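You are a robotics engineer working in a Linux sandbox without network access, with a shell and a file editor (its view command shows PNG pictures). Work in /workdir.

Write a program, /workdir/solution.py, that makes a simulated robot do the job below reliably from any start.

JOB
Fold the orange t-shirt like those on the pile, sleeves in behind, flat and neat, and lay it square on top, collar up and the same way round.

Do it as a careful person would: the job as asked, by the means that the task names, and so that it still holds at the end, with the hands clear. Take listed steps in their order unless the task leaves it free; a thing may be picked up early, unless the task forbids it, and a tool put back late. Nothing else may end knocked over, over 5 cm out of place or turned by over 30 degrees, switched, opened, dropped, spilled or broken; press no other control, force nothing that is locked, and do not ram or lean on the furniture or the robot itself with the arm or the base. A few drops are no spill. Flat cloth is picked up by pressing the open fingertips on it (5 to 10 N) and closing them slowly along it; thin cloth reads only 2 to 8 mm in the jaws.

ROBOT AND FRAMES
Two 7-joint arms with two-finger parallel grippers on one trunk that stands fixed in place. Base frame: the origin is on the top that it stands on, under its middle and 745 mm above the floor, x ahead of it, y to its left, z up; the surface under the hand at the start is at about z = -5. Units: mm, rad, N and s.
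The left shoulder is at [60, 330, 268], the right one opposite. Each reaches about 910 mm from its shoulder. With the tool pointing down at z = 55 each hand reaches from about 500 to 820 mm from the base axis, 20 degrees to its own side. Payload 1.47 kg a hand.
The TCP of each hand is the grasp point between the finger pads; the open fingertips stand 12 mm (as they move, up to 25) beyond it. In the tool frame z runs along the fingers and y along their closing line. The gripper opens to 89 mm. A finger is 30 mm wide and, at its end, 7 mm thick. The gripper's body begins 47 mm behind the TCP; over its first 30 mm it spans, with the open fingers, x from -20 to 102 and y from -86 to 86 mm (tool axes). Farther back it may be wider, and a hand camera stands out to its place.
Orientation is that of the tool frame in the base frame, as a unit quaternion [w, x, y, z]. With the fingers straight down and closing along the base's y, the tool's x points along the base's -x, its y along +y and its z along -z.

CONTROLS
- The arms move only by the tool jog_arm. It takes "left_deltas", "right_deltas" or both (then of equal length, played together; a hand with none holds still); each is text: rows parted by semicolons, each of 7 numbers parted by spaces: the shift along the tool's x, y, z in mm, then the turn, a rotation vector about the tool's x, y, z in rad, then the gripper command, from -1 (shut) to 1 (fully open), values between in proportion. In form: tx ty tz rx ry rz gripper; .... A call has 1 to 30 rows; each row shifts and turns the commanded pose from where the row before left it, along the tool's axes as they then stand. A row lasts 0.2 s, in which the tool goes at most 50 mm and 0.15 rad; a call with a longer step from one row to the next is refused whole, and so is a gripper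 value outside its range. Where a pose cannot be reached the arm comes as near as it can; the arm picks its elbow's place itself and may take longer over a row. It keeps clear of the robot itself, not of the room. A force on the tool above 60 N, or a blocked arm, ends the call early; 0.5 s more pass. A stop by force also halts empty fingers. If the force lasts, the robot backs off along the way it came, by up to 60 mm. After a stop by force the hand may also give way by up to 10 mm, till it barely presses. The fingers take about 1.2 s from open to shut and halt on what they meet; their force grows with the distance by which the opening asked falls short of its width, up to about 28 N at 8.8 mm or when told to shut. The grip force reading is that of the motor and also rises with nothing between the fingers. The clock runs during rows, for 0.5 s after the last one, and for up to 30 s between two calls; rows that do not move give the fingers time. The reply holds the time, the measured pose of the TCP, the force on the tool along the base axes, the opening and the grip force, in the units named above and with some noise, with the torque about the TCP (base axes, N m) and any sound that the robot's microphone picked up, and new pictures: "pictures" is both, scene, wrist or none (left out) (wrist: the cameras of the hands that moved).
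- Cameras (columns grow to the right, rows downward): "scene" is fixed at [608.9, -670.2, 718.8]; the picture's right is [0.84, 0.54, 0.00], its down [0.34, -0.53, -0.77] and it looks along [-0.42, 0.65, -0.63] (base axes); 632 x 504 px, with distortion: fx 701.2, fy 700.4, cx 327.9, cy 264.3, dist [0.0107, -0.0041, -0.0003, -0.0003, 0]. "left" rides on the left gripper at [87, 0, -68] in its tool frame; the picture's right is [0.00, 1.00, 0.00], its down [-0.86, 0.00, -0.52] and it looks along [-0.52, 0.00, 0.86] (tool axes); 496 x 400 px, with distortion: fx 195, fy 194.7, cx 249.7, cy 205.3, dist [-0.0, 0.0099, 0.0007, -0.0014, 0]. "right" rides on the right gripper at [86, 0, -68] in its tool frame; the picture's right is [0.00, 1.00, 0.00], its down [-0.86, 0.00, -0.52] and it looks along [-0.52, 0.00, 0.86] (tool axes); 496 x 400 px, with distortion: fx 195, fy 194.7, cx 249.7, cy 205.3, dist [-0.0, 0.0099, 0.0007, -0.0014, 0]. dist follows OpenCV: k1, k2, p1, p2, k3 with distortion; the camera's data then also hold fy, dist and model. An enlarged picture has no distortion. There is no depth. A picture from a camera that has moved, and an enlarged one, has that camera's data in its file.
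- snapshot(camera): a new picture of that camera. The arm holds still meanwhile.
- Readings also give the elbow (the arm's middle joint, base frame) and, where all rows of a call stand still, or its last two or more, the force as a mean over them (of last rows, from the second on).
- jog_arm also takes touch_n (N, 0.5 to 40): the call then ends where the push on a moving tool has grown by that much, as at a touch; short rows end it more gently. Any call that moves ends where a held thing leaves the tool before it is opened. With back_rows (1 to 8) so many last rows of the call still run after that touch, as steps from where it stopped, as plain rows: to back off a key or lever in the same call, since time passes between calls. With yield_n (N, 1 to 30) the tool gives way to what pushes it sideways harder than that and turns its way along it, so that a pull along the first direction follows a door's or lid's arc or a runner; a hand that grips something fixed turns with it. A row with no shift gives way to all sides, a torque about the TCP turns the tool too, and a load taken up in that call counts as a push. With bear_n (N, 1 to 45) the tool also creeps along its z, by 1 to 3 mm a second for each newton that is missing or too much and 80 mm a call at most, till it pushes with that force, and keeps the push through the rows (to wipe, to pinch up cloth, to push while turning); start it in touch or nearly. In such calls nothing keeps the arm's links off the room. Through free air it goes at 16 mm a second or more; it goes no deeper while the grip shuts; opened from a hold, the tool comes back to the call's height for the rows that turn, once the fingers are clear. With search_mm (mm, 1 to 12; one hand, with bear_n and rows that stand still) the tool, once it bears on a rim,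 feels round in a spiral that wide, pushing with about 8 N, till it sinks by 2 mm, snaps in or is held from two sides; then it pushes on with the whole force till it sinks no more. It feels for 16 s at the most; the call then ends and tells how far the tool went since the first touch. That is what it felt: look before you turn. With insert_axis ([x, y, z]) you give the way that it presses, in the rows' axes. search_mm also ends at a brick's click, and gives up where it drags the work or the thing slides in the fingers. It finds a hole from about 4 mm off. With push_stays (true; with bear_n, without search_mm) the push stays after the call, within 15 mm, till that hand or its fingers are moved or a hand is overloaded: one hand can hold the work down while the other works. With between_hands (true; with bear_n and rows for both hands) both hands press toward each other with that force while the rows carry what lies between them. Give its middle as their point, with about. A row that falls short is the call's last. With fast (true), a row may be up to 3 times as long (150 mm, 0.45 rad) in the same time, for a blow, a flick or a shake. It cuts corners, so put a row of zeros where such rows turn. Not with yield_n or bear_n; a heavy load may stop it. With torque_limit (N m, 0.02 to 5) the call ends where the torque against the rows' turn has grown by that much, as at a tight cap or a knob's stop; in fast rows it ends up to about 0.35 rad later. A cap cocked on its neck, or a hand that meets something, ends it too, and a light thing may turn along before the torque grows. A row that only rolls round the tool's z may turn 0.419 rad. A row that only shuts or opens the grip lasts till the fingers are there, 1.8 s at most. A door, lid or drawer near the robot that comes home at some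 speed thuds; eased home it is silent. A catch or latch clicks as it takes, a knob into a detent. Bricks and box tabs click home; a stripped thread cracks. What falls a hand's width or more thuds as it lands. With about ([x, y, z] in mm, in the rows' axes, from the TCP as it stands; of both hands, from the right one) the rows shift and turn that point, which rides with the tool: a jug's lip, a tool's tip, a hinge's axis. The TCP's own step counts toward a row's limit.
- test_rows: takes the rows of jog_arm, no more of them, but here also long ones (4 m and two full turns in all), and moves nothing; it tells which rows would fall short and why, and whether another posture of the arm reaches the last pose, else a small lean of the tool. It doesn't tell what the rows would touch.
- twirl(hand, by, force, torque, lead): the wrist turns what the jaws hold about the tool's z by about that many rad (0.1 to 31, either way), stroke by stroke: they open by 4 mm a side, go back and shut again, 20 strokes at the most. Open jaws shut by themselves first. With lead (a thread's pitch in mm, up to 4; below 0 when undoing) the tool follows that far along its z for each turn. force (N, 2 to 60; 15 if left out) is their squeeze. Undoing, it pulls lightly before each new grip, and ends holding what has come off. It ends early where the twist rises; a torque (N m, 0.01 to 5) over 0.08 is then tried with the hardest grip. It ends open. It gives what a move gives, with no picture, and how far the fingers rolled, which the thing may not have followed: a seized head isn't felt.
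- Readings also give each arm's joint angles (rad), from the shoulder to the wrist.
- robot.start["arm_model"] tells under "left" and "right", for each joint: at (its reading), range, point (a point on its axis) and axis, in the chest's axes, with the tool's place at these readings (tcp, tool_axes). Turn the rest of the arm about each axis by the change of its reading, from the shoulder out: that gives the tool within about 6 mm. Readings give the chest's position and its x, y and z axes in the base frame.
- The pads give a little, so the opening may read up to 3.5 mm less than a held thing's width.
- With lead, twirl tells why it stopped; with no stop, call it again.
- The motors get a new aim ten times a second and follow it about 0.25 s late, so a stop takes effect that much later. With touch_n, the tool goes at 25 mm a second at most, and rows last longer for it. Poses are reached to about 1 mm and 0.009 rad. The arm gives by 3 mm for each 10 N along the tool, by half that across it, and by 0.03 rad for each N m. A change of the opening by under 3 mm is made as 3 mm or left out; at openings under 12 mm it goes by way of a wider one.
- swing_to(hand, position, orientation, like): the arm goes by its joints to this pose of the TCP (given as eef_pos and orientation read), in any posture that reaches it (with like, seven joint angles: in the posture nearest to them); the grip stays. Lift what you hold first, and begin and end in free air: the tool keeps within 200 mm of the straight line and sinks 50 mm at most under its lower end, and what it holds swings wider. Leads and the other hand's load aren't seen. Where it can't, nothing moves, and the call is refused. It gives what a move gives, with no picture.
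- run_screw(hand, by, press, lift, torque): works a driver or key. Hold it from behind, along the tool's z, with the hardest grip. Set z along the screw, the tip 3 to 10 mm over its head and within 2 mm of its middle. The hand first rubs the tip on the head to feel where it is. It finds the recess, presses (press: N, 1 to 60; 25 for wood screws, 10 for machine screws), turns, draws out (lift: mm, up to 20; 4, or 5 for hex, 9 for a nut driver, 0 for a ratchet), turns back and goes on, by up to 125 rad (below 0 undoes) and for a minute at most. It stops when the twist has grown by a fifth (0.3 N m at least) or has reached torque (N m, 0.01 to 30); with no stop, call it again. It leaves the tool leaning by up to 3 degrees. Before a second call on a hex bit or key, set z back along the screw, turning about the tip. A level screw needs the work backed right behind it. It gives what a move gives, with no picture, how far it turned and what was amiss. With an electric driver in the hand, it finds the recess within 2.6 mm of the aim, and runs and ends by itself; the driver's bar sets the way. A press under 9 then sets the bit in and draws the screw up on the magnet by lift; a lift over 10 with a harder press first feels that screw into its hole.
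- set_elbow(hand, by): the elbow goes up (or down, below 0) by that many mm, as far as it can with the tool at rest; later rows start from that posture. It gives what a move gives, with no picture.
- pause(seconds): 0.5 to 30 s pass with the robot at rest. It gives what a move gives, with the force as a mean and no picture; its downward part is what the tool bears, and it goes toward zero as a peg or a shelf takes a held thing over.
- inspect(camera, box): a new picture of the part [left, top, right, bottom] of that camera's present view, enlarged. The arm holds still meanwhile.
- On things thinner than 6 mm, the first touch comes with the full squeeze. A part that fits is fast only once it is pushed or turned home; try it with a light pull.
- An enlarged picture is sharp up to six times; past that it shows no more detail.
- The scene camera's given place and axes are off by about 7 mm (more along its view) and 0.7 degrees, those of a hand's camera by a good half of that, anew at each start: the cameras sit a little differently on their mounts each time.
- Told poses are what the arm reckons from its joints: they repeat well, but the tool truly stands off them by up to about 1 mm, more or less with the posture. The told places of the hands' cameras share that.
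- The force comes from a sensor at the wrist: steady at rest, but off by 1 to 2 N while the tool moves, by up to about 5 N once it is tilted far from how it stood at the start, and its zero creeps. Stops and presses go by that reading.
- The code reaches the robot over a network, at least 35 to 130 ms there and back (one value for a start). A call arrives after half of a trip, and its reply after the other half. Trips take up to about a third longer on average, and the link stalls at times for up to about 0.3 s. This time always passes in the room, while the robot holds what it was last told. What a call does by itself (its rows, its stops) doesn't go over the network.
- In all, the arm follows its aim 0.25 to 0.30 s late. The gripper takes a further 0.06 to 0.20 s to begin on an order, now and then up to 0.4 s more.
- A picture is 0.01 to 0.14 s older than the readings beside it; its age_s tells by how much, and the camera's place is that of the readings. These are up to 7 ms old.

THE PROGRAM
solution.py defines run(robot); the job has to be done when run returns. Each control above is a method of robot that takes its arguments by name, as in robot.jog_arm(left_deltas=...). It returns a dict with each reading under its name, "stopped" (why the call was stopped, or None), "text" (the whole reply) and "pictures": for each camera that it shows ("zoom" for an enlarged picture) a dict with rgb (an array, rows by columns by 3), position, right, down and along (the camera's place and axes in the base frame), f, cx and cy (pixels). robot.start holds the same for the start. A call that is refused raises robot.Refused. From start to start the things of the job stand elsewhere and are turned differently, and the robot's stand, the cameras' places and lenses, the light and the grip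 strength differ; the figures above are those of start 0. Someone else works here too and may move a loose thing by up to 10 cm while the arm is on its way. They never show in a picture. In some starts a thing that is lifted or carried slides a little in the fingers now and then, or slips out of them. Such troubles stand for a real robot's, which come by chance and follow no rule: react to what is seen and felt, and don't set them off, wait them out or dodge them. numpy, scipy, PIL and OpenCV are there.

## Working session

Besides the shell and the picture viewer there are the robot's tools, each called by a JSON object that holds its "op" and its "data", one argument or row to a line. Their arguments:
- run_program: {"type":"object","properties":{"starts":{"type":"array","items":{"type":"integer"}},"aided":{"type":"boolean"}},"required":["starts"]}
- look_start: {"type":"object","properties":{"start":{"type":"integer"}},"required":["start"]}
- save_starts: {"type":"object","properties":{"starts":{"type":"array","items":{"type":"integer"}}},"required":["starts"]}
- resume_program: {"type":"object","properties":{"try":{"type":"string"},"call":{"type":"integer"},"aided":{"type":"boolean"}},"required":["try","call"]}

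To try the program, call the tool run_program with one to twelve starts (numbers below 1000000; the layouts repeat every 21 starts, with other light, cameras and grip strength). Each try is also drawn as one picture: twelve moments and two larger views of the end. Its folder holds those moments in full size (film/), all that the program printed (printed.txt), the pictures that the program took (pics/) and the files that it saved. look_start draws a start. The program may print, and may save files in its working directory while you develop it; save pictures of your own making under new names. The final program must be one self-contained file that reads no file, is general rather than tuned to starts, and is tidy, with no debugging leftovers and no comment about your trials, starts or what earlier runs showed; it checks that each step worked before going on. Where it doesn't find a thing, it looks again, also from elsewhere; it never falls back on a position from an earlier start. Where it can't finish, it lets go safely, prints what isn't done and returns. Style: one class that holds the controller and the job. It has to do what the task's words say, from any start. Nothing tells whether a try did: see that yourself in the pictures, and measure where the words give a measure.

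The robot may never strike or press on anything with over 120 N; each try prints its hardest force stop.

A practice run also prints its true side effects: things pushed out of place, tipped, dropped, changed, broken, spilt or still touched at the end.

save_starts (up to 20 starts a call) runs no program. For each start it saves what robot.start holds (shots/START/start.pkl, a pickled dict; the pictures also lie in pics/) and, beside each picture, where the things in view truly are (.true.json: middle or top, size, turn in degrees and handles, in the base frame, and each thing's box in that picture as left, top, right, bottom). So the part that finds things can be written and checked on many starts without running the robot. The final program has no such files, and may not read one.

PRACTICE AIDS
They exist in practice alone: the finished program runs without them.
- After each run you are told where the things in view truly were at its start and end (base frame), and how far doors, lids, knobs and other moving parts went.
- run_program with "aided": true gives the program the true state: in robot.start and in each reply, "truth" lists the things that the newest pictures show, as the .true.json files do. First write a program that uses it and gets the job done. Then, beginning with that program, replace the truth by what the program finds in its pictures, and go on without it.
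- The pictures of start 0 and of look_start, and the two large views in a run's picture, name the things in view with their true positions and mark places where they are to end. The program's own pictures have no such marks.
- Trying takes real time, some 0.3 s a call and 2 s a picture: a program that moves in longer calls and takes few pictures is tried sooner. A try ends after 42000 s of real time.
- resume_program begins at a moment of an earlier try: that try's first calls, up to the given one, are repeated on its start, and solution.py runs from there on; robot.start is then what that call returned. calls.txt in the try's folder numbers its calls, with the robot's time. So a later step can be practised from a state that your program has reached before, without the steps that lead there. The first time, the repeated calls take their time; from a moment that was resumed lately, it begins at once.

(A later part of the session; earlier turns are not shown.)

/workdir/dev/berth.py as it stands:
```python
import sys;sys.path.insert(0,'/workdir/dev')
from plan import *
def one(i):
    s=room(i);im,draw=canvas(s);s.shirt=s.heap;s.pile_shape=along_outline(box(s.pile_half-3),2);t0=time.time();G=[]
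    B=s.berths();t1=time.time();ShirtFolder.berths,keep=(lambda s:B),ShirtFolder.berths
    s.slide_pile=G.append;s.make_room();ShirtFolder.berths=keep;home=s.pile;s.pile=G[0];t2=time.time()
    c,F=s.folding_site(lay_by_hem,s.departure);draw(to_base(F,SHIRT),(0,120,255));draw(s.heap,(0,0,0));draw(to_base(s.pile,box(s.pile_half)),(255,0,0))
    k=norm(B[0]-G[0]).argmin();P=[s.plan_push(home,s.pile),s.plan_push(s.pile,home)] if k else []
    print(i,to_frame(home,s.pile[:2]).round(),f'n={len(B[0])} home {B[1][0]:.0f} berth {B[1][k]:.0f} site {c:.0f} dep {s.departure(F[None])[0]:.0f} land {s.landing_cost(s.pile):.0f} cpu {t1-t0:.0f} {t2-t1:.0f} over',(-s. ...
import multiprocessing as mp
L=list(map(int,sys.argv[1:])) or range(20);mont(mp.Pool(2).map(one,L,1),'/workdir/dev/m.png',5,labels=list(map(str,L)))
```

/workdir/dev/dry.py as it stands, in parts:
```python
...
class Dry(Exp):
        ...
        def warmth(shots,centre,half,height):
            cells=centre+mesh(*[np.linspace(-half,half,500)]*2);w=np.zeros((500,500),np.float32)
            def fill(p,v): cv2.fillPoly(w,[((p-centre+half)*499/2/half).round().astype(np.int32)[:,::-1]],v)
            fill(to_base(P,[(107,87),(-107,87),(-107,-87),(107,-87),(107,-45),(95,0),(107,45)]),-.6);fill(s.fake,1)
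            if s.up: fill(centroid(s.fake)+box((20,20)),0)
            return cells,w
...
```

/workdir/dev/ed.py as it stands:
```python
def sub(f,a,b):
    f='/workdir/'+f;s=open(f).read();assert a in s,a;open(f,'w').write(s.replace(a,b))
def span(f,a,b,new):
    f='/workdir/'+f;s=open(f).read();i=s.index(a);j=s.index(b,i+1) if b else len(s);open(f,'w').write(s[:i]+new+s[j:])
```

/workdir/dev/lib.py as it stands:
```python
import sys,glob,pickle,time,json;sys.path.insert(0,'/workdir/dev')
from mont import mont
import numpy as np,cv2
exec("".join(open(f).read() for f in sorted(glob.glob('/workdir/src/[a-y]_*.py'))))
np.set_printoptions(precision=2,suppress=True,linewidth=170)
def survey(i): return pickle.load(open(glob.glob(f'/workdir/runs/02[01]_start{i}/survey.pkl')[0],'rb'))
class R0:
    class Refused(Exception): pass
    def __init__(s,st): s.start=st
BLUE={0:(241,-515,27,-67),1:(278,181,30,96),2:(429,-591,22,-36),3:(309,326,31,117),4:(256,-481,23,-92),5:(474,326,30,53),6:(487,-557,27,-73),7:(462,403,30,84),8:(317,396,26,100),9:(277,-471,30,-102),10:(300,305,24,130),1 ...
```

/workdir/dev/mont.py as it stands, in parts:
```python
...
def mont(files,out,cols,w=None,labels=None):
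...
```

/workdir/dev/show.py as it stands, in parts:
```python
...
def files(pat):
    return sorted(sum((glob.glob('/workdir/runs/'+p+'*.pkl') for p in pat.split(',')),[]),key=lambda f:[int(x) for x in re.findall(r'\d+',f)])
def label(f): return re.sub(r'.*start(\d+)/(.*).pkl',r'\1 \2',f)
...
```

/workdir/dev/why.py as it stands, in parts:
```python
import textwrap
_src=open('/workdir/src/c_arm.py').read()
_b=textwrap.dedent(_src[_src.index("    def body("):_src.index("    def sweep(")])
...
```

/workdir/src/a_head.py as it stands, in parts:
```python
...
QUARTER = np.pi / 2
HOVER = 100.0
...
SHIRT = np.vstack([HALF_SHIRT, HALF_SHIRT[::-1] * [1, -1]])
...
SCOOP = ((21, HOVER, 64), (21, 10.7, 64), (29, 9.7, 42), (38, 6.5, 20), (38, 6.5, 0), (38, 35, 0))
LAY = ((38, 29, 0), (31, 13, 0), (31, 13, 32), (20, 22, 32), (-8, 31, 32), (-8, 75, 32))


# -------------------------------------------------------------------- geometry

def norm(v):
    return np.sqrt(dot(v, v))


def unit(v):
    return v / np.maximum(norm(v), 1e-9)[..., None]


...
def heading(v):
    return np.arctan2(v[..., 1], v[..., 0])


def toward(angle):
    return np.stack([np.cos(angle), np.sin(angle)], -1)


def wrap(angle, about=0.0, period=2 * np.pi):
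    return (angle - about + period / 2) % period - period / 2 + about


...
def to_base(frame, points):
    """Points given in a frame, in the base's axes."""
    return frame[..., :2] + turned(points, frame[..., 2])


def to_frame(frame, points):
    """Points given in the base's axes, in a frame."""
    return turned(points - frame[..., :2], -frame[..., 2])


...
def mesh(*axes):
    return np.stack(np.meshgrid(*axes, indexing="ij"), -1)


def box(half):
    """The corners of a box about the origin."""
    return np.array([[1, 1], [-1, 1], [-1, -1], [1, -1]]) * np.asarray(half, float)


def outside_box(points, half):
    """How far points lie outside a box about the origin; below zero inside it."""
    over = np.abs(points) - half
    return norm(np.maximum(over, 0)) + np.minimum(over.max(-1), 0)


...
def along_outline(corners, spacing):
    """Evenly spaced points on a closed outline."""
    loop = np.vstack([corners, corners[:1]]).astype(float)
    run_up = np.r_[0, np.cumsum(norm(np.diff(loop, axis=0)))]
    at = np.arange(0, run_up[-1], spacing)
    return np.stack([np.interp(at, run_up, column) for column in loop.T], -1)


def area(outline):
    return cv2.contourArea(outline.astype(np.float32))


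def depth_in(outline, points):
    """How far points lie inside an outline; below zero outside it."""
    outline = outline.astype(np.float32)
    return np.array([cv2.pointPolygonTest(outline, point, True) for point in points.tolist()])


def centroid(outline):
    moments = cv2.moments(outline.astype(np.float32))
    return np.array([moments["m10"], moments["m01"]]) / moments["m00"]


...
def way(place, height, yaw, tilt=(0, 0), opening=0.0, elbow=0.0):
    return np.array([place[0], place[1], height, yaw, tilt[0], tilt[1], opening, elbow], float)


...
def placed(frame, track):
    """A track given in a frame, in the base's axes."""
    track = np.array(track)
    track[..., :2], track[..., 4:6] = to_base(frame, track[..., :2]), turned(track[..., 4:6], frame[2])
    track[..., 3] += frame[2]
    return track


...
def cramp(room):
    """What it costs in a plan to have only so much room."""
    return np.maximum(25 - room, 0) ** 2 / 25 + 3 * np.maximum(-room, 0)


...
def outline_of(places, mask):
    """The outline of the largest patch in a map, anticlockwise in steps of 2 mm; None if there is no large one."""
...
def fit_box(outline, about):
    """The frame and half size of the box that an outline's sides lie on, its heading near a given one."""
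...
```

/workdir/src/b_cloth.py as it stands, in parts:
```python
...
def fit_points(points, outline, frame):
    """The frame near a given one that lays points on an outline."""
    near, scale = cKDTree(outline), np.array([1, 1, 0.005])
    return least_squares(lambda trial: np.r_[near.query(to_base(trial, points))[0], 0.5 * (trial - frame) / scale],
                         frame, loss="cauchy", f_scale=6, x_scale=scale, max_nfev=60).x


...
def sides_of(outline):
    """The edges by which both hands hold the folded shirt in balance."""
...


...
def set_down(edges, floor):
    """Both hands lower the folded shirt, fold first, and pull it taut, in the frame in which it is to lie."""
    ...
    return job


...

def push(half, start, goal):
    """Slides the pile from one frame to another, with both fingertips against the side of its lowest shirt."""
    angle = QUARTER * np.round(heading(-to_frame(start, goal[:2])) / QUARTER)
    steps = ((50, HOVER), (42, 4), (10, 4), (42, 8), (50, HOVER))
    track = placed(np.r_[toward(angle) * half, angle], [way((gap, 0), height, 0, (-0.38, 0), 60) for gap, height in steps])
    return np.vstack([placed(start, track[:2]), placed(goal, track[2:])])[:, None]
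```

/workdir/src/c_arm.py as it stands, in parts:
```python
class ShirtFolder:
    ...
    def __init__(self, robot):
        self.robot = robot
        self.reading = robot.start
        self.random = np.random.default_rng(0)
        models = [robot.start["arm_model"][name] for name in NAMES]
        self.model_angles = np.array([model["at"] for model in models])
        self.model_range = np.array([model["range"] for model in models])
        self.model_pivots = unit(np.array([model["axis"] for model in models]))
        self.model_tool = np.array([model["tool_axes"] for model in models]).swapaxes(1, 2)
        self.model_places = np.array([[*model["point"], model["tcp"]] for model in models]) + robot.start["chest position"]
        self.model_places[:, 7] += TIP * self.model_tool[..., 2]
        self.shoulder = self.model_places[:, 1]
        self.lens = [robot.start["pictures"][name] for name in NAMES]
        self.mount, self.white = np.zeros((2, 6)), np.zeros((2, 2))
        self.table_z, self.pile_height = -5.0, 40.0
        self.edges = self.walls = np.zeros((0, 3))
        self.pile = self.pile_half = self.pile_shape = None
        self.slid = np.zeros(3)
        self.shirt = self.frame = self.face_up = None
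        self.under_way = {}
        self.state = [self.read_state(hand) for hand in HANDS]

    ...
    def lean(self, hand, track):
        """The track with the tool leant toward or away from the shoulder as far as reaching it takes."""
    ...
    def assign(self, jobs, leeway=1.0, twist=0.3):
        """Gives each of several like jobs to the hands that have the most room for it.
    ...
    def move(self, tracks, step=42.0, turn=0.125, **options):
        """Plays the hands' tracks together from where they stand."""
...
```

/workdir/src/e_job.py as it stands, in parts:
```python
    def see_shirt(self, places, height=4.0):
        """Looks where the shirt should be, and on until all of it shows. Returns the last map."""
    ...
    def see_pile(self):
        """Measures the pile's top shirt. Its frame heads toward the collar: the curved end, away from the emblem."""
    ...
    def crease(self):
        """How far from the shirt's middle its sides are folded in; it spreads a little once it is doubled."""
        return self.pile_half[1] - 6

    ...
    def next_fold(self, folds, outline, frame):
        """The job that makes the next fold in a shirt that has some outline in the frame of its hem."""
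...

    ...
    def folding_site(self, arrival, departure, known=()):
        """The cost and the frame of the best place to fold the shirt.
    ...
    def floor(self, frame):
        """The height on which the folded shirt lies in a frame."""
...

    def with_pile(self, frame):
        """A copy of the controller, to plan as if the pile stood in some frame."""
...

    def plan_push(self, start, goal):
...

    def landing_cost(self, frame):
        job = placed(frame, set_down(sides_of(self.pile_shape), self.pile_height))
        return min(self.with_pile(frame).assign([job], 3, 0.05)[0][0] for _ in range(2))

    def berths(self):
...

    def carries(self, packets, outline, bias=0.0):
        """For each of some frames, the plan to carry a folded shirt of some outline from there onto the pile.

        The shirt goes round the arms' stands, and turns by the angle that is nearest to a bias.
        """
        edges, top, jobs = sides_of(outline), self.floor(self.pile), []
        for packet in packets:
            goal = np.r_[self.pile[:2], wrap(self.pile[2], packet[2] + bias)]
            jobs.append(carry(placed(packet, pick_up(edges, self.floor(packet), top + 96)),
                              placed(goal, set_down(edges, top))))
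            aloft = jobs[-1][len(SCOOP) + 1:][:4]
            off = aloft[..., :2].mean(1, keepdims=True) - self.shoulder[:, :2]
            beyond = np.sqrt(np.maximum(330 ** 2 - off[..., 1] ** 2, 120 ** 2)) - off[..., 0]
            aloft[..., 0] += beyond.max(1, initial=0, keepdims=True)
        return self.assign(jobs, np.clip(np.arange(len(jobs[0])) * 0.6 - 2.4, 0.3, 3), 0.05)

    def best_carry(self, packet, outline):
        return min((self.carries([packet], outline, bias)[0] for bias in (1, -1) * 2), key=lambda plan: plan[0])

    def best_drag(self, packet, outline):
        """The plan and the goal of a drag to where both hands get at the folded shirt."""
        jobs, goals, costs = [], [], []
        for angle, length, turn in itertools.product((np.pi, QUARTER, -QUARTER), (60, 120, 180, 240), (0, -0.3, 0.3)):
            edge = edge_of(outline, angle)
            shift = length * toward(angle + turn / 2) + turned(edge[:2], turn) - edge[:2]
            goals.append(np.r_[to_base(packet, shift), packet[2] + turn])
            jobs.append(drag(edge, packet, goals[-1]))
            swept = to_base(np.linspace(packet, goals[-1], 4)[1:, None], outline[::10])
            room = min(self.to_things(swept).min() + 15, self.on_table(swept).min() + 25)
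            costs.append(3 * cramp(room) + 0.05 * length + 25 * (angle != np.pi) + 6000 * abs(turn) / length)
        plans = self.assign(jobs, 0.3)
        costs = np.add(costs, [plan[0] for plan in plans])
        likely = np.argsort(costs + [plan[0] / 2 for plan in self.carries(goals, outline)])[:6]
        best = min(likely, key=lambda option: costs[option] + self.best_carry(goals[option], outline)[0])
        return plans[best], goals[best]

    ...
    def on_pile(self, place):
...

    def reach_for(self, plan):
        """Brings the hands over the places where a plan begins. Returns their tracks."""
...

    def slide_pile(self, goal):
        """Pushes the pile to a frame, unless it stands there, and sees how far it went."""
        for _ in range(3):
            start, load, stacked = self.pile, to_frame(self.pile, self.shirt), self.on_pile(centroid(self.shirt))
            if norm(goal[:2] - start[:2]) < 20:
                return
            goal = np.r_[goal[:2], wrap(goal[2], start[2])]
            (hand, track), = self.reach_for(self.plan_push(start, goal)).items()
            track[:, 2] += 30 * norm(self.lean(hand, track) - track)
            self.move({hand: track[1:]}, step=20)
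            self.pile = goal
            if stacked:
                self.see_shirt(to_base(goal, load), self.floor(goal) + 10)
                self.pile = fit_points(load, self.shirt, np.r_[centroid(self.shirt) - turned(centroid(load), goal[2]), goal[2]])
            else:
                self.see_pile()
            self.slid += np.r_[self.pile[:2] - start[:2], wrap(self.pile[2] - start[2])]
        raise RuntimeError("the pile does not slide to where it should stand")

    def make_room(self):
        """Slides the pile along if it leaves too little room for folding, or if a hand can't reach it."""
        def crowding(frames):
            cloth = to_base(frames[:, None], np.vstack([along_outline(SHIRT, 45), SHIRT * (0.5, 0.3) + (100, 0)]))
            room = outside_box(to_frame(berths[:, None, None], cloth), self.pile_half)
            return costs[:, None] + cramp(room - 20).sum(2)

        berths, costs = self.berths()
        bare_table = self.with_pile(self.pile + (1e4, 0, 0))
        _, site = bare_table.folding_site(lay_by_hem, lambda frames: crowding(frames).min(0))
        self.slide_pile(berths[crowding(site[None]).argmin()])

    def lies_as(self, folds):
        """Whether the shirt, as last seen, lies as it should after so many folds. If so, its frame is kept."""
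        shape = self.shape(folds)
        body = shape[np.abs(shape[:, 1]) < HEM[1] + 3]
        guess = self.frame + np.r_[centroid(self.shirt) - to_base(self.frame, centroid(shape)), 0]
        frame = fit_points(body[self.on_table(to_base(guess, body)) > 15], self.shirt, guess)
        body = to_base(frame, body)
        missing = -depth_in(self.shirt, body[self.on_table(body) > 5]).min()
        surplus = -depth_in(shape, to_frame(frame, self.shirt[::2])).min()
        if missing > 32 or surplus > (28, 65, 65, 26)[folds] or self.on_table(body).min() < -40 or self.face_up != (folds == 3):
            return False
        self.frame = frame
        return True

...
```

View /workdir/dev/m.png

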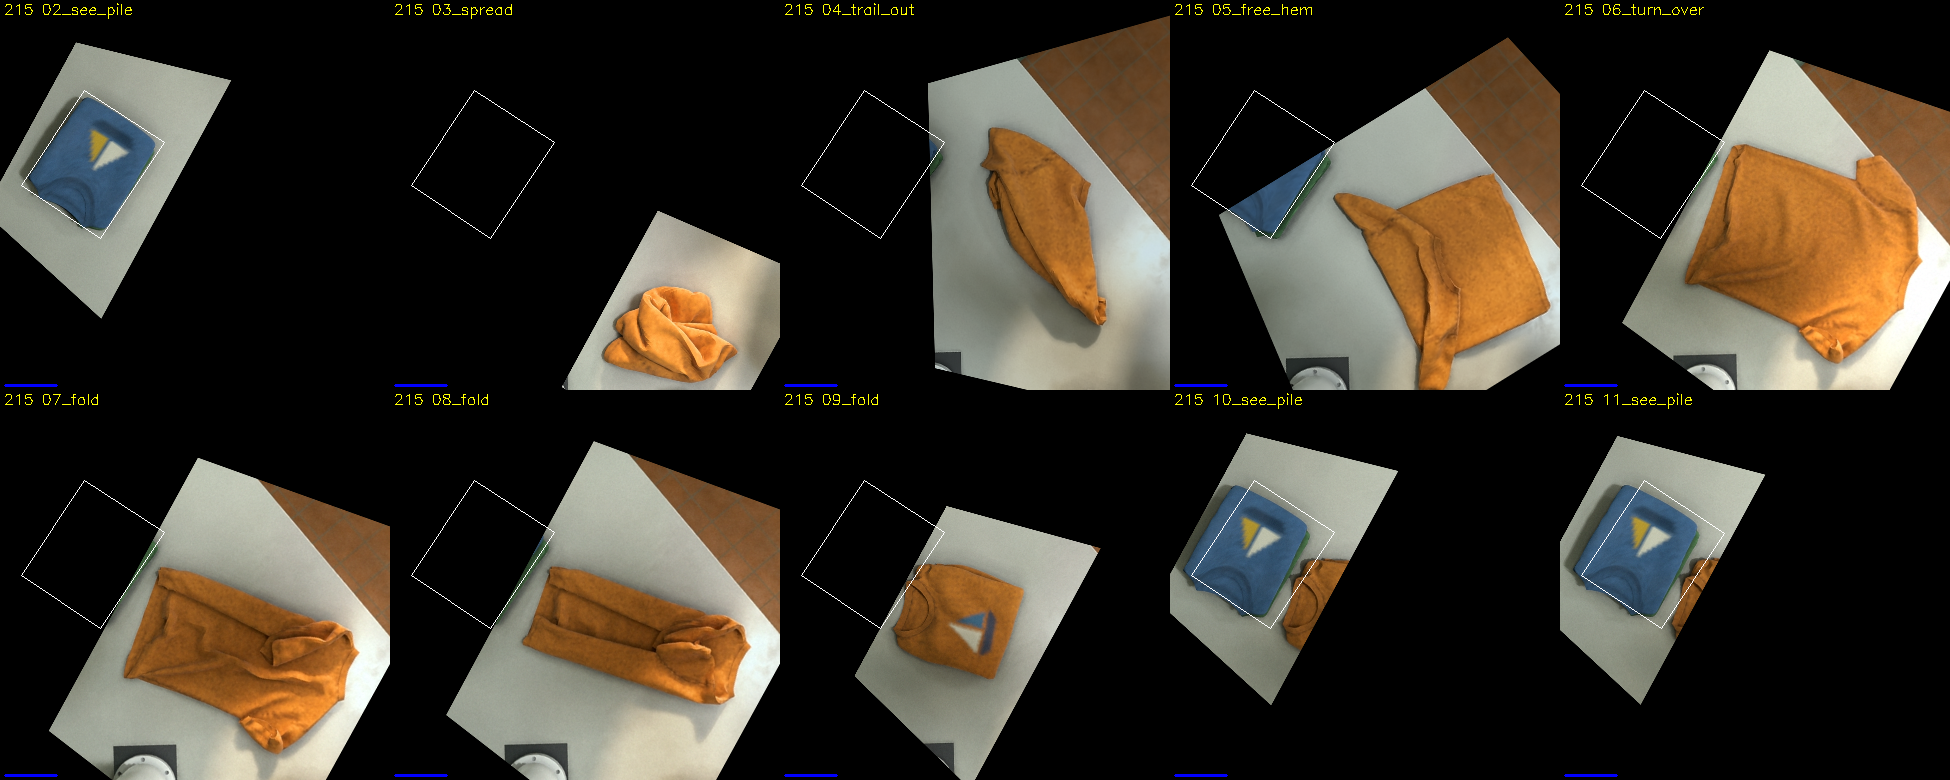

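```bash
cd /workdir && cat > /tmp/e.py <<'E'
import sys;sys.path.insert(0,'/workdir/dev')
from ed import *
J='src/e_job.py'
sub('src/c_arm.py','        self.slid = np.zeros(3)\n','        self.way_back = []\n')
span('src/b_cloth.py','def push(',None,'''def pats(floor):
    """Pats the folded shirt flat along its creases, in its frame."""
    side = np.array([(72, 66), (20, 66), (-35, 66), (-90, 55)])
    return np.array([[way(spot, floor + height, 0, opening=25)] for spot in [*side, (-90, 0), *side[::-1] * (1, -1)]
                     for height in (60, 25, 8, 60)])


def push(half, start, goal):
    """Slides the pile from one frame to another, with both fingertips against the side of its lowest shirt."""
    angle = QUARTER * np.round(heading(-to_frame(start, goal[:2])) / QUARTER)
    steps = ((50, HOVER), (42, 4), (10, 4), (42, 8), (50, HOVER))
    track = [way((gap, 0), height, 0, (-0.38, 0), 60) for gap, height in steps]
    track = placed(np.r_[toward(angle) * half, angle], track)
    return np.vstack([placed(start, track[:2]), placed(goal, track[2:])])[:, None]


''')
sub(J,'return self.pile_half[1] - 6','return self.pile_half[1] - 8')
sub(J,'''        return min(self.with_pile(frame).assign([job], 3, 0.05)[0][0] for _ in range(2))
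''','''        return min(self.with_pile(frame).assign([job], leeway, 0.05)[0][0] + cost for leeway, cost in LEEWAYS)
''')
sub('src/a_head.py','''(-8, 75, 32))
''','''(-8, 75, 32))

# How freely the tools may lean as they lay it on the pile, and what that costs in a plan: leaning twists it.
LEEWAYS = ((1, 0), (2, 20), (3, 50))
''')
sub(J,'def carries(self, packets, outline, bias=0.0):','def carries(self, packets, outline, bias=0.0, leeway=2):')
sub(J,'* 0.6 - 2.4, 0.3, 3), 0.05)','* 0.6 - 2.4, 0.3, leeway), 0.05)')
span(J,'    def best_carry(','    def best_drag(','''    def best_carry(self, packet, outline):
        plans = [(cost + extra, room, tracks) for (leeway, extra), bias in itertools.product(LEEWAYS, (1, -1))
                 for cost, room, tracks in self.carries([packet], outline, bias, leeway)]
        return min(plans, key=lambda plan: plan[0])

''')
span(J,'    def slide_pile(','    def lies_as(','''    def slide_pile(self, goal):
        """Pushes the pile to a frame, unless it stands there. Each push goes nearly square to one of its sides."""
        for _ in range(5):
            start, load, stacked = self.pile, to_frame(self.pile, self.shirt), self.on_pile(centroid(self.shirt))
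            shift = to_frame(start, goal[:2])
            length = np.abs(shift).max()
            if length < 20:
                return
            end = np.r_[to_base(start, np.where(np.abs(shift) < length, np.clip(shift, -length / 4, length / 4), shift)),
                        start[2] + np.clip(wrap(goal[2] - start[2]), -length / 500, length / 500)]
            (hand, track), = self.reach_for(self.plan_push(start, end)).items()
            track[:, 2] += 30 * norm(self.lean(hand, track) - track)
            self.move({hand: track[1:]}, step=20)
            self.pile = end
            if stacked:
                self.see_shirt(to_base(end, load), self.floor(end) + 10)
                guess = end + np.r_[centroid(self.shirt) - to_base(end, centroid(load)), 0]
                self.pile = fit_points(load, self.shirt, guess)
            else:
                self.see_pile()
        raise RuntimeError("the pile does not slide to where it should stand")

    def slide_aside(self, berth):
        """Slides the pile to another frame, and notes from where, to slide it back in the end."""
        if norm(berth - self.pile) > 1:
            self.way_back.append(berth)
            self.slide_pile(berth)

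    def make_room(self):
        """Slides the pile along if it leaves too little room for folding, or if a hand can't reach it."""
        def crowding(frames):
            room = outside_box(to_frame(berths[:, None, None], to_base(frames[:, None], needed)), self.pile_half)
            return costs[:, None] + cramp(room - 20).sum(2)

        needed = np.vstack([along_outline(SHIRT, 45), SHIRT * (0.5, 0.3) + (100, 0), mesh([-45], [-90, 0, 90])[0]])
        berths, costs = self.berths()
        bare_table = self.with_pile(self.pile + (1e4, 0, 0))
        _, site = bare_table.folding_site(lay_by_hem, lambda frames: crowding(frames).min(0))
        self.slide_aside(berths[crowding(site[None]).argmin()])

''')
sub('dev/berth.py','s.slide_pile=G.append','s.slide_aside=G.append')
E
python3 /tmp/e.py; timeout 575 python3 dev/berth.py 1 2 5 12 15 16 18 19 6 14
```

```text
1 [-0.  0.] n=35 home 10 berth 10 site 242 dep 120 land 5 cpu 28 17 over [-0. -1.]
2 [245. -50.] n=38 home 563 berth 124 site 101 dep 6 land 7 cpu 59 18 over [-86. -90.] 24/0 26/0
5 [  30. -147.] n=51 home 1 berth 227 site 143 dep 5 land 6 cpu 28 17 over [-192.   37.] 24/0 0/84
12 [ -0. -50.] n=26 home 13 berth 93 site 348 dep 120 land 4 cpu 17 17 over [-7. 12.] 25/0 11/15
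15 [-196.  -40.] n=51 home 1 berth 117 site 102 dep 6 land 8 cpu 23 19 over [ -88. -123.] 26/0 27/0
16 [147.  30.] n=32 home 513 berth 129 site 141 dep 29 land 14 cpu 58 18 over [ -68. -133.] 12/8 26/0
18 [0. 0.] n=25 home 134 berth 134 site 274 dep 45 land 63 cpu 35 20 over [-180. -175.]
19 [-98. -20.] n=25 home 52 berth 94 site 393 dep 120 land 4 cpu 20 19 over [-2. -2.] 21/2 25/0
6 [ 0. 50.] n=46 home 577 berth 73 site 142 dep 4 land 5 cpu 63 17 over [-69. -77.] 20/2 24/0
14 [   0. -100.] n=43 home 1 berth 91 site 245 dep 21 land 1 cpu 28 15 over [-124.   40.] 27/0 14/13
```

```bash
cd /workdir && cat dev/why.py; cat > /tmp/t.py <<'E'
import sys;sys.path.insert(0,'/workdir/dev')
from plan import *
s=room(18);s.shirt=s.heap;s.pile_shape=along_outline(box(s.pile_half-3),2);print(s.pile,centroid(s.heap),s.edges,s.walls)
for sh in ((0,0),(0,50),(0,100),(25,100),(0,150),(50,0),(100,0),(100,25),(150,30)):
    g=np.r_[to_base(s.pile,sh),s.pile[2]];o=[]
    for a,b in((s.pile,g),(g,s.pile)):
        for lw in(.3,1):
            if sh==(0,0): break
            w=s.with_pile(b+np.r_[25*unit(b[:2]-a[:2]),0]);p=w.assign([push(s.pile_half,a,b)],lw,.05)[0];o.append(f'{p[1]:.0f}/{p[0]:.0f} {list(p[2])} {list(p[2].values())[0][0,4:6]}')
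    job=placed(g,set_down(sides_of(s.pile_shape),40));P=[s.with_pile(g).assign([job],lw,.05)[0] for lw in(1,2,3)]
    print(sh,[f'{p[1]:.0f}/{p[0]:.0f}{list(p[2])}' for p in P],o)
E
python3 /tmp/t.py
```

```text
import textwrap
_src=open('/workdir/src/c_arm.py').read()
_b=textwrap.dedent(_src[_src.index("    def body("):_src.index("    def sweep(")])
_b=_b[:_b.index("    return centres,")].replace("def body","def body_terms")+"    return centres,[g-RADII for g in gaps],np.concatenate([200*np.minimum(joints-self.model_range[hand,:,0],self.model_range[hand,:,1]-joints)-16,60*joints[...,5:6]+9],-1)\n"
exec(_b)
def why(s,tr):
    hands=np.array(list(tr));job=np.stack(list(tr.values()),1);got={}
    def body(h,j,o): got['t']=body_terms(s,h,j,o);got['q']=j;return got['t'][0],np.full(j.shape[:-1],999.)
    s.body=body;_,lean=s.sweep(hands,job);del s.body;ln=norm(s.lean(hands,job)-job)
    c,gaps,lim=got['t'];T=len(c);o=[]
    for n,g in zip(['table','pile','own','other','foot','bracket','mast']+['wall']*len(s.walls)+['lim','lock','lean','edge'],gaps+[lim,np.where(lean<lim.min(-1)-.1,lean,99)[...,None],(35-35*(ln/(np.where(np.minimum.accumulate(job[...,6])>0,.17,.55)+.25*(len(job)<30)))**1.5)[...,None],(s.on_table(job[...,:2])+job[...,2])[...,None]]):
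        for i,h in enumerate(hands):
            t,b=np.unravel_index(g[:,i].argmin(),g[:,i].shape);o.append((g[:,i].min(),f"{'LR'[h]}:{n}{b}@{t}/{T}"))
    if len(hands)==2:
        g=norm(c[:,0,:,None]-c[:,1,None])-RADII[:,None]-RADII;k=np.unravel_index(g.argmin(),g.shape);o.append((g.min(),f"arms{k[1]}-{k[2]}@{k[0]}/{T}"))
        o.append((s.to_stands(np.linspace(job[:,0,:2],job[:,1,:2],7)).min()+25,'cloth'))
    return " ".join(f"{n}={v:.0f}" for v,n in sorted(o)[:4] if v<20)
[178.   -85.    -0.14] [284.88 269.99] [[  0.16   0.99 886.54]
 [ -0.99   0.16  57.96]
 [ -0.16  -0.99 473.82]
 [  0.99  -0.16 700.04]] [[ -0.16  -0.99 488.82]
 [  0.99  -0.16 715.04]]
(0, 0) ['-13/126[1, 0]', '11/47[1, 0]', '26/24[1, 0]'] []
(0, 50) ['-5/104[1, 0]', '20/32[1, 0]', '20/25[1, 0]'] ['-2/121 [0] [-0.03  0.21]', '16/20 [0] [-0.1   0.15]', '24/0 [1] [-0.05 -0.38]', '24/0 [1] [-0.05 -0.38]']
(0, 100) ['9/39[1, 0]', '20/24[1, 0]', '16/21[1, 0]'] ['-2/121 [0] [-0.03  0.21]', '18/20 [0] [-0.07  0.08]', '24/0 [1] [-0.05 -0.38]', '24/0 [1] [-0.05 -0.38]']
(25, 100) ['4/46[1, 0]', '16/31[1, 0]', '17/24[1, 0]'] ['-2/121 [0] [-0.03  0.21]', '17/19 [0] [-0.08  0.1 ]', '23/0 [1] [-0.05 -0.38]', '23/0 [1] [-0.05 -0.38]']
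(0, 150) ['26/8[0, 1]', '26/8[0, 1]', '22/7[0, 1]'] ['-2/121 [0] [-0.03  0.21]', '15/19 [0] [-0.08  0.13]', '24/0 [1] [-0.05 -0.38]', '24/0 [1] [-0.05 -0.38]']
(50, 0) ['3/77[1, 0]', '15/35[1, 0]', '17/23[1, 0]'] ['-33/244 [1] [ 0.34 -0.02]', '-22/178 [1] [0.43 0.16]', '26/0 [1] [-0.38  0.05]', '26/0 [1] [-0.38  0.05]']
(100, 0) ['8/64[1, 0]', '20/26[1, 0]', '23/24[1, 0]'] ['-35/253 [1] [ 0.38 -0.05]', '-19/191 [1] [-0.18 -0.15]', '26/0 [1] [-0.38  0.05]', '26/0 [1] [-0.38  0.05]']
(100, 25) ['8/60[1, 0]', '13/27[1, 0]', '15/16[1, 0]'] ['-33/243 [1] [ 0.33 -0.01]', '-33/236 [1] [ 0.33 -0.02]', '26/0 [1] [-0.38  0.05]', '26/0 [1] [-0.38  0.05]']
(150, 30) ['24/2[0, 1]', '27/2[0, 1]', '24/2[0, 1]'] ['-32/237 [1] [ 0.38 -0.  ]', '-32/231 [1] [ 0.32 -0.01]', '26/0 [1] [-0.38  0.05]', '26/0 [1] [-0.38  0.05]']
```

```bash
cd /workdir && cat > dev/meas.py <<'E'
import sys;sys.path.insert(0,'/workdir/dev')
from show import *
def seen(f):
    d,s=load(f);pl=d['places'];c=(pl.min(0)+pl.max(0))/2
    cells,w=s.warmth([(d['hand'],d['pic'])],c,np.abs(pl-c).max()+80,d['height'])
    return d,s,cells,w,outline_of(cells,w>.45)
if __name__=='__main__':
  for f in files(sys.argv[1]):
    d,s,cells,w,o=seen(f)
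    if area(o)>50000: continue
    p,h=fit_box(o,s.frame[2]+np.pi);q=to_frame(p,o);cq=to_frame(p,cells)
    em=cq[(outside_box(cq,h)<-14)&(w<.2)]
    ps=s.pile_shape;op=to_frame(s.pile,o);ob=outside_box(q,h)
    print(f[14:17],label(f)[:14].ljust(14),'size',(2*(h-s.pile_half+3)).round(),'ext',(np.ptp(q,axis=0)-np.ptp(ps,axis=0)).round(),f'jut {ob.max():.0f}@{q[ob.argmax()].round()} dent {-ob.min():.0f} fill {area(o)/np.prod(np.ptp(q,axis=0)):.2f}/{area(ps)/np.prod(np.ptp(ps,axis=0)):.2f} lack {-depth_in(q,ps).min():.0f} emblem',em.mean(0).round(),'edges',(np.r_[op.max(0)-ps.max(0),op.min(0)-ps.min(0)]).round() if norm(p[:2]-s.pile[:2])<60 else '')
E
python3 dev/meas.py '069*/*see_packet,069*/*fold,076*/*see_packet'
```

```text
069 211 09_fold    size [6. 3.] ext [6. 4.] jut 5@[117. -49.] dent 11 fill 0.92/0.92 lack 6 emblem [-38.   5.] edges 
069 211 11_see_pac size [ 4. 13.] ext [10. 16.] jut 10@[120. -40.] dent 20 fill 0.86/0.92 lack 8 emblem [-34.  -7.] edges [  9.   2.  -1. -15.]
069 212 09_fold    size [0. 6.] ext [1. 6.] jut 4@[112. -51.] dent 16 fill 0.92/0.92 lack 11 emblem [-42.   8.] edges 
069 212 11_see_pac size [-15.   2.] ext [-8.  2.] jut 10@[111. -53.] dent 24 fill 0.84/0.92 lack 24 emblem [-21.  13.] edges [-11.  16.  -2.   4.]
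069 213 10_fold    size [-8. 11.] ext [-3. 10.] jut 9@[114.  49.] dent 11 fill 0.89/0.92 lack 7 emblem [-44.   4.] edges 
069 213 12_see_pac size [-10.  14.] ext [-9. 15.] jut 6@[109.  46.] dent 12 fill 0.90/0.92 lack 12 emblem [-39.   2.] edges [ -7.   1.   2. -14.]
069 215 09_fold    size [ 8. 23.] ext [10. 24.] jut 6@[119. -33.] dent 21 fill 0.89/0.92 lack 8 emblem [-43.   9.] edges 
069 215 12_see_pac size [ 7. 25.] ext [10. 27.] jut 9@[120. -36.] dent 17 fill 0.88/0.91 lack 5 emblem [-43.   5.] edges [  5.  10.  -4. -17.]
069 216 09_fold    size [2. 9.] ext [-0.  9.] jut 3@[111. -36.] dent 9 fill 0.93/0.92 lack 6 emblem [-43.   7.] edges 
069 216 11_see_pac size [-6.  7.] ext [-6.  8.] jut 5@[109.  50.] dent 12 fill 0.92/0.92 lack 7 emblem [-40.   7.] edges [-8.  6. -2. -2.]
069 217 08_fold    size [3. 6.] ext [6. 8.] jut 7@[117. -42.] dent 12 fill 0.90/0.92 lack 6 emblem [-45.  13.] edges 
069 217 10_see_pac size [ 5. 12.] ext [ 7. 14.] jut 6@[117. -38.] dent 15 fill 0.90/0.92 lack 8 emblem [-45.  18.] edges [ 4. 23. -3. 10.]
069 222 09_fold    size [-2.  8.] ext [-6.  8.] jut 1@[108.   0.] dent 14 fill 0.95/0.92 lack 8 emblem [-48.   7.] edges 
069 222 11_see_pac size [3. 9.] ext [1. 9.] jut 1@[111. -19.] dent 18 fill 0.92/0.92 lack 9 emblem [-53.   7.] edges 
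069 222 12_see_pac size [-0. 12.] ext [ 0. 15.] jut 4@[112. -46.] dent 20 fill 0.89/0.92 lack 10 emblem [-47.   6.] edges [  1. -10.   1. -30.]
069 222 13_see_pac size [ 3. 26.] ext [ 5. 29.] jut 6@[115.  54.] dent 18 fill 0.87/0.92 lack 6 emblem [-44.   7.] edges [  1.  24.  -1. -11.]
069 222 14_see_pac size [ 1. 27.] ext [ 2. 30.] jut 5@[114.  57.] dent 17 fill 0.88/0.92 lack 5 emblem [-42.  10.] edges [ 1. 24.  1. -9.]
069 224 11_fold    size [5. 8.] ext [8. 9.] jut 7@[118. -27.] dent 13 fill 0.91/0.92 lack 13 emblem [-46.  18.] edges 
069 224 13_see_pac size [-6.  7.] ext [-2. 13.] jut 8@[114. -29.] dent 13 fill 0.88/0.92 lack 14 emblem [-43.  23.] edges [-5. 28. -3. 15.]
069 225 09_fold    size [3. 7.] ext [7. 7.] jut 7@[117. -42.] dent 8 fill 0.91/0.92 lack 4 emblem [-40.  -4.] edges 
069 225 12_see_pac size [-3.  7.] ext [2. 9.] jut 8@[114. -42.] dent 13 fill 0.88/0.92 lack 11 emblem [-37.  -9.] edges [ 5. 23.  3. 13.]
069 225 13_see_pac size [-1. 13.] ext [ 3. 14.] jut 9@[115. -45.] dent 20 fill 0.88/0.92 lack 15 emblem [-31. -13.] edges [ 3.  5. -1. -9.]
069 225 14_see_pac size [ 0. 15.] ext [ 4. 15.] jut 8@[115. -44.] dent 19 fill 0.88/0.92 lack 18 emblem [-30. -14.] edges [  4.  -4.  -0. -19.]
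069 226 09_fold    size [10. 13.] ext [ 8. 13.] jut 2@[114. -18.] dent 21 fill 0.91/0.92 lack 14 emblem [-48.  17.] edges 
069 226 11_see_pac size [ 3. 23.] ext [ 7. 26.] jut 9@[117. -35.] dent 21 fill 0.88/0.92 lack 9 emblem [-43.   8.] edges [  4.  10.  -3. -17.]
069 228 08_fold    size [ 1. 18.] ext [-3. 19.] jut 2@[ -93. -101.] dent 18 fill 0.92/0.91 lack 8 emblem [-46.   7.] edges 
069 228 10_see_pac size [ 2. 21.] ext [ 2. 23.] jut 4@[113. -32.] dent 18 fill 0.90/0.91 lack 6 emblem [-37.  -1.] edges [ -6.  -8.  -8. -31.]
069 228 11_see_pac size [ 1. 21.] ext [ 2. 22.] jut 4@[114. -32.] dent 18 fill 0.89/0.91 lack 6 emblem [-36.  -1.] edges [ -6.  -7.  -8. -31.]
069 228 12_see_pac size [ 2. 21.] ext [ 2. 22.] jut 4@[113. -33.] dent 18 fill 0.90/0.91 lack 6 emblem [-36.  -1.] edges [ -6.  -8.  -8. -30.]
069 228 13_see_pac size [ 2. 21.] ext [ 2. 22.] jut 4@[113. -34.] dent 18 fill 0.90/0.91 lack 6 emblem [-37.  -1.] edges [ -6.  -8.  -8. -30.]
069 228 14_see_pac size [ 1. 21.] ext [ 2. 22.] jut 4@[114. -32.] dent 18 fill 0.90/0.91 lack 6 emblem [-37.  -1.] edges [ -6.  -8.  -8. -30.]
069 228 15_see_pac size [ 2. 21.] ext [ 2. 22.] jut 4@[113. -33.] dent 18 fill 0.90/0.91 lack 6 emblem [-36.  -1.] edges [ -6.  -7.  -8. -30.]
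069 229 09_fold    size [10.  5.] ext [16.  6.] jut 10@[122. -61.] dent 18 fill 0.88/0.92 lack 9 emblem [-35. -10.] edges 
069 229 10_fold    size [11.  5.] ext [17.  5.] jut 9@[122. -61.] dent 18 fill 0.88/0.92 lack 9 emblem [-36. -10.] edges 
069 229 12_see_pac size [12.  5.] ext [17.  6.] jut 9@[122. -60.] dent 17 fill 0.89/0.92 lack 7 emblem [-42.  -9.] edges 
069 229 13_see_pac size [ 9. 16.] ext [11. 20.] jut 6@[118. -57.] dent 13 fill 0.88/0.92 lack 3 emblem [-37. -14.] edges [  9.   4.  -4. -16.]
076 225 13_see_pac size [-3.  7.] ext [ 0. 11.] jut 8@[113. -46.] dent 13 fill 0.89/0.92 lack 8 emblem [-40.  -9.] edges [-3. 12. -3.  2.]
076 225 14_see_pac size [3. 8.] ext [6. 9.] jut 7@[116. -47.] dent 11 fill 0.91/0.92 lack 4 emblem [-38.  -6.] edges [-1. 12. -7.  3.]
```

```bash
cd /workdir && cat > /tmp/t.py <<'E'
import sys;sys.path.insert(0,'/workdir/dev')
from meas import *
ims=[];L=[]
for n in (224,217,226,229,215):
    F=files(f'069_start{n}/*turn_over')[-1:]+files(f'069_start{n}/*fold')
    if len(F)>5: F=F[:2]+F[-3:]
    while len(F)<5: F.append(files(f'069_start{n}/*see_packet')[-1])
    fr=load(F[1])[1].frame
    for f in F:
        im,px,d,s=top(f,390,280,fr[2],to_base(fr,(215,0)),6)
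        for y in(-86,0,86): cv2.polylines(im,[px(to_base(fr,[(-30,y),(460,y)]))],False,(255,255,255),1)
        if f==F[0]:
            o=to_frame(fr,seen(f)[4]);cv2.polylines(im,[px(to_base(fr,SHIRT))],True,(255,255,0),1)
        if f in F[:2]:
            o=to_frame(fr,seen(f)[4]);j=s.next_fold(F.index(f),o,fr)
            for k in(0,1): cv2.polylines(im,[px(j[2:-4,k,:2])],False,(0,0,255),2)
        ims.append(im);L.append(label(f))
mont(ims,'/workdir/dev/m.png',5,labels=L)
E
python3 /tmp/t.py
```

```text
(no output)
```

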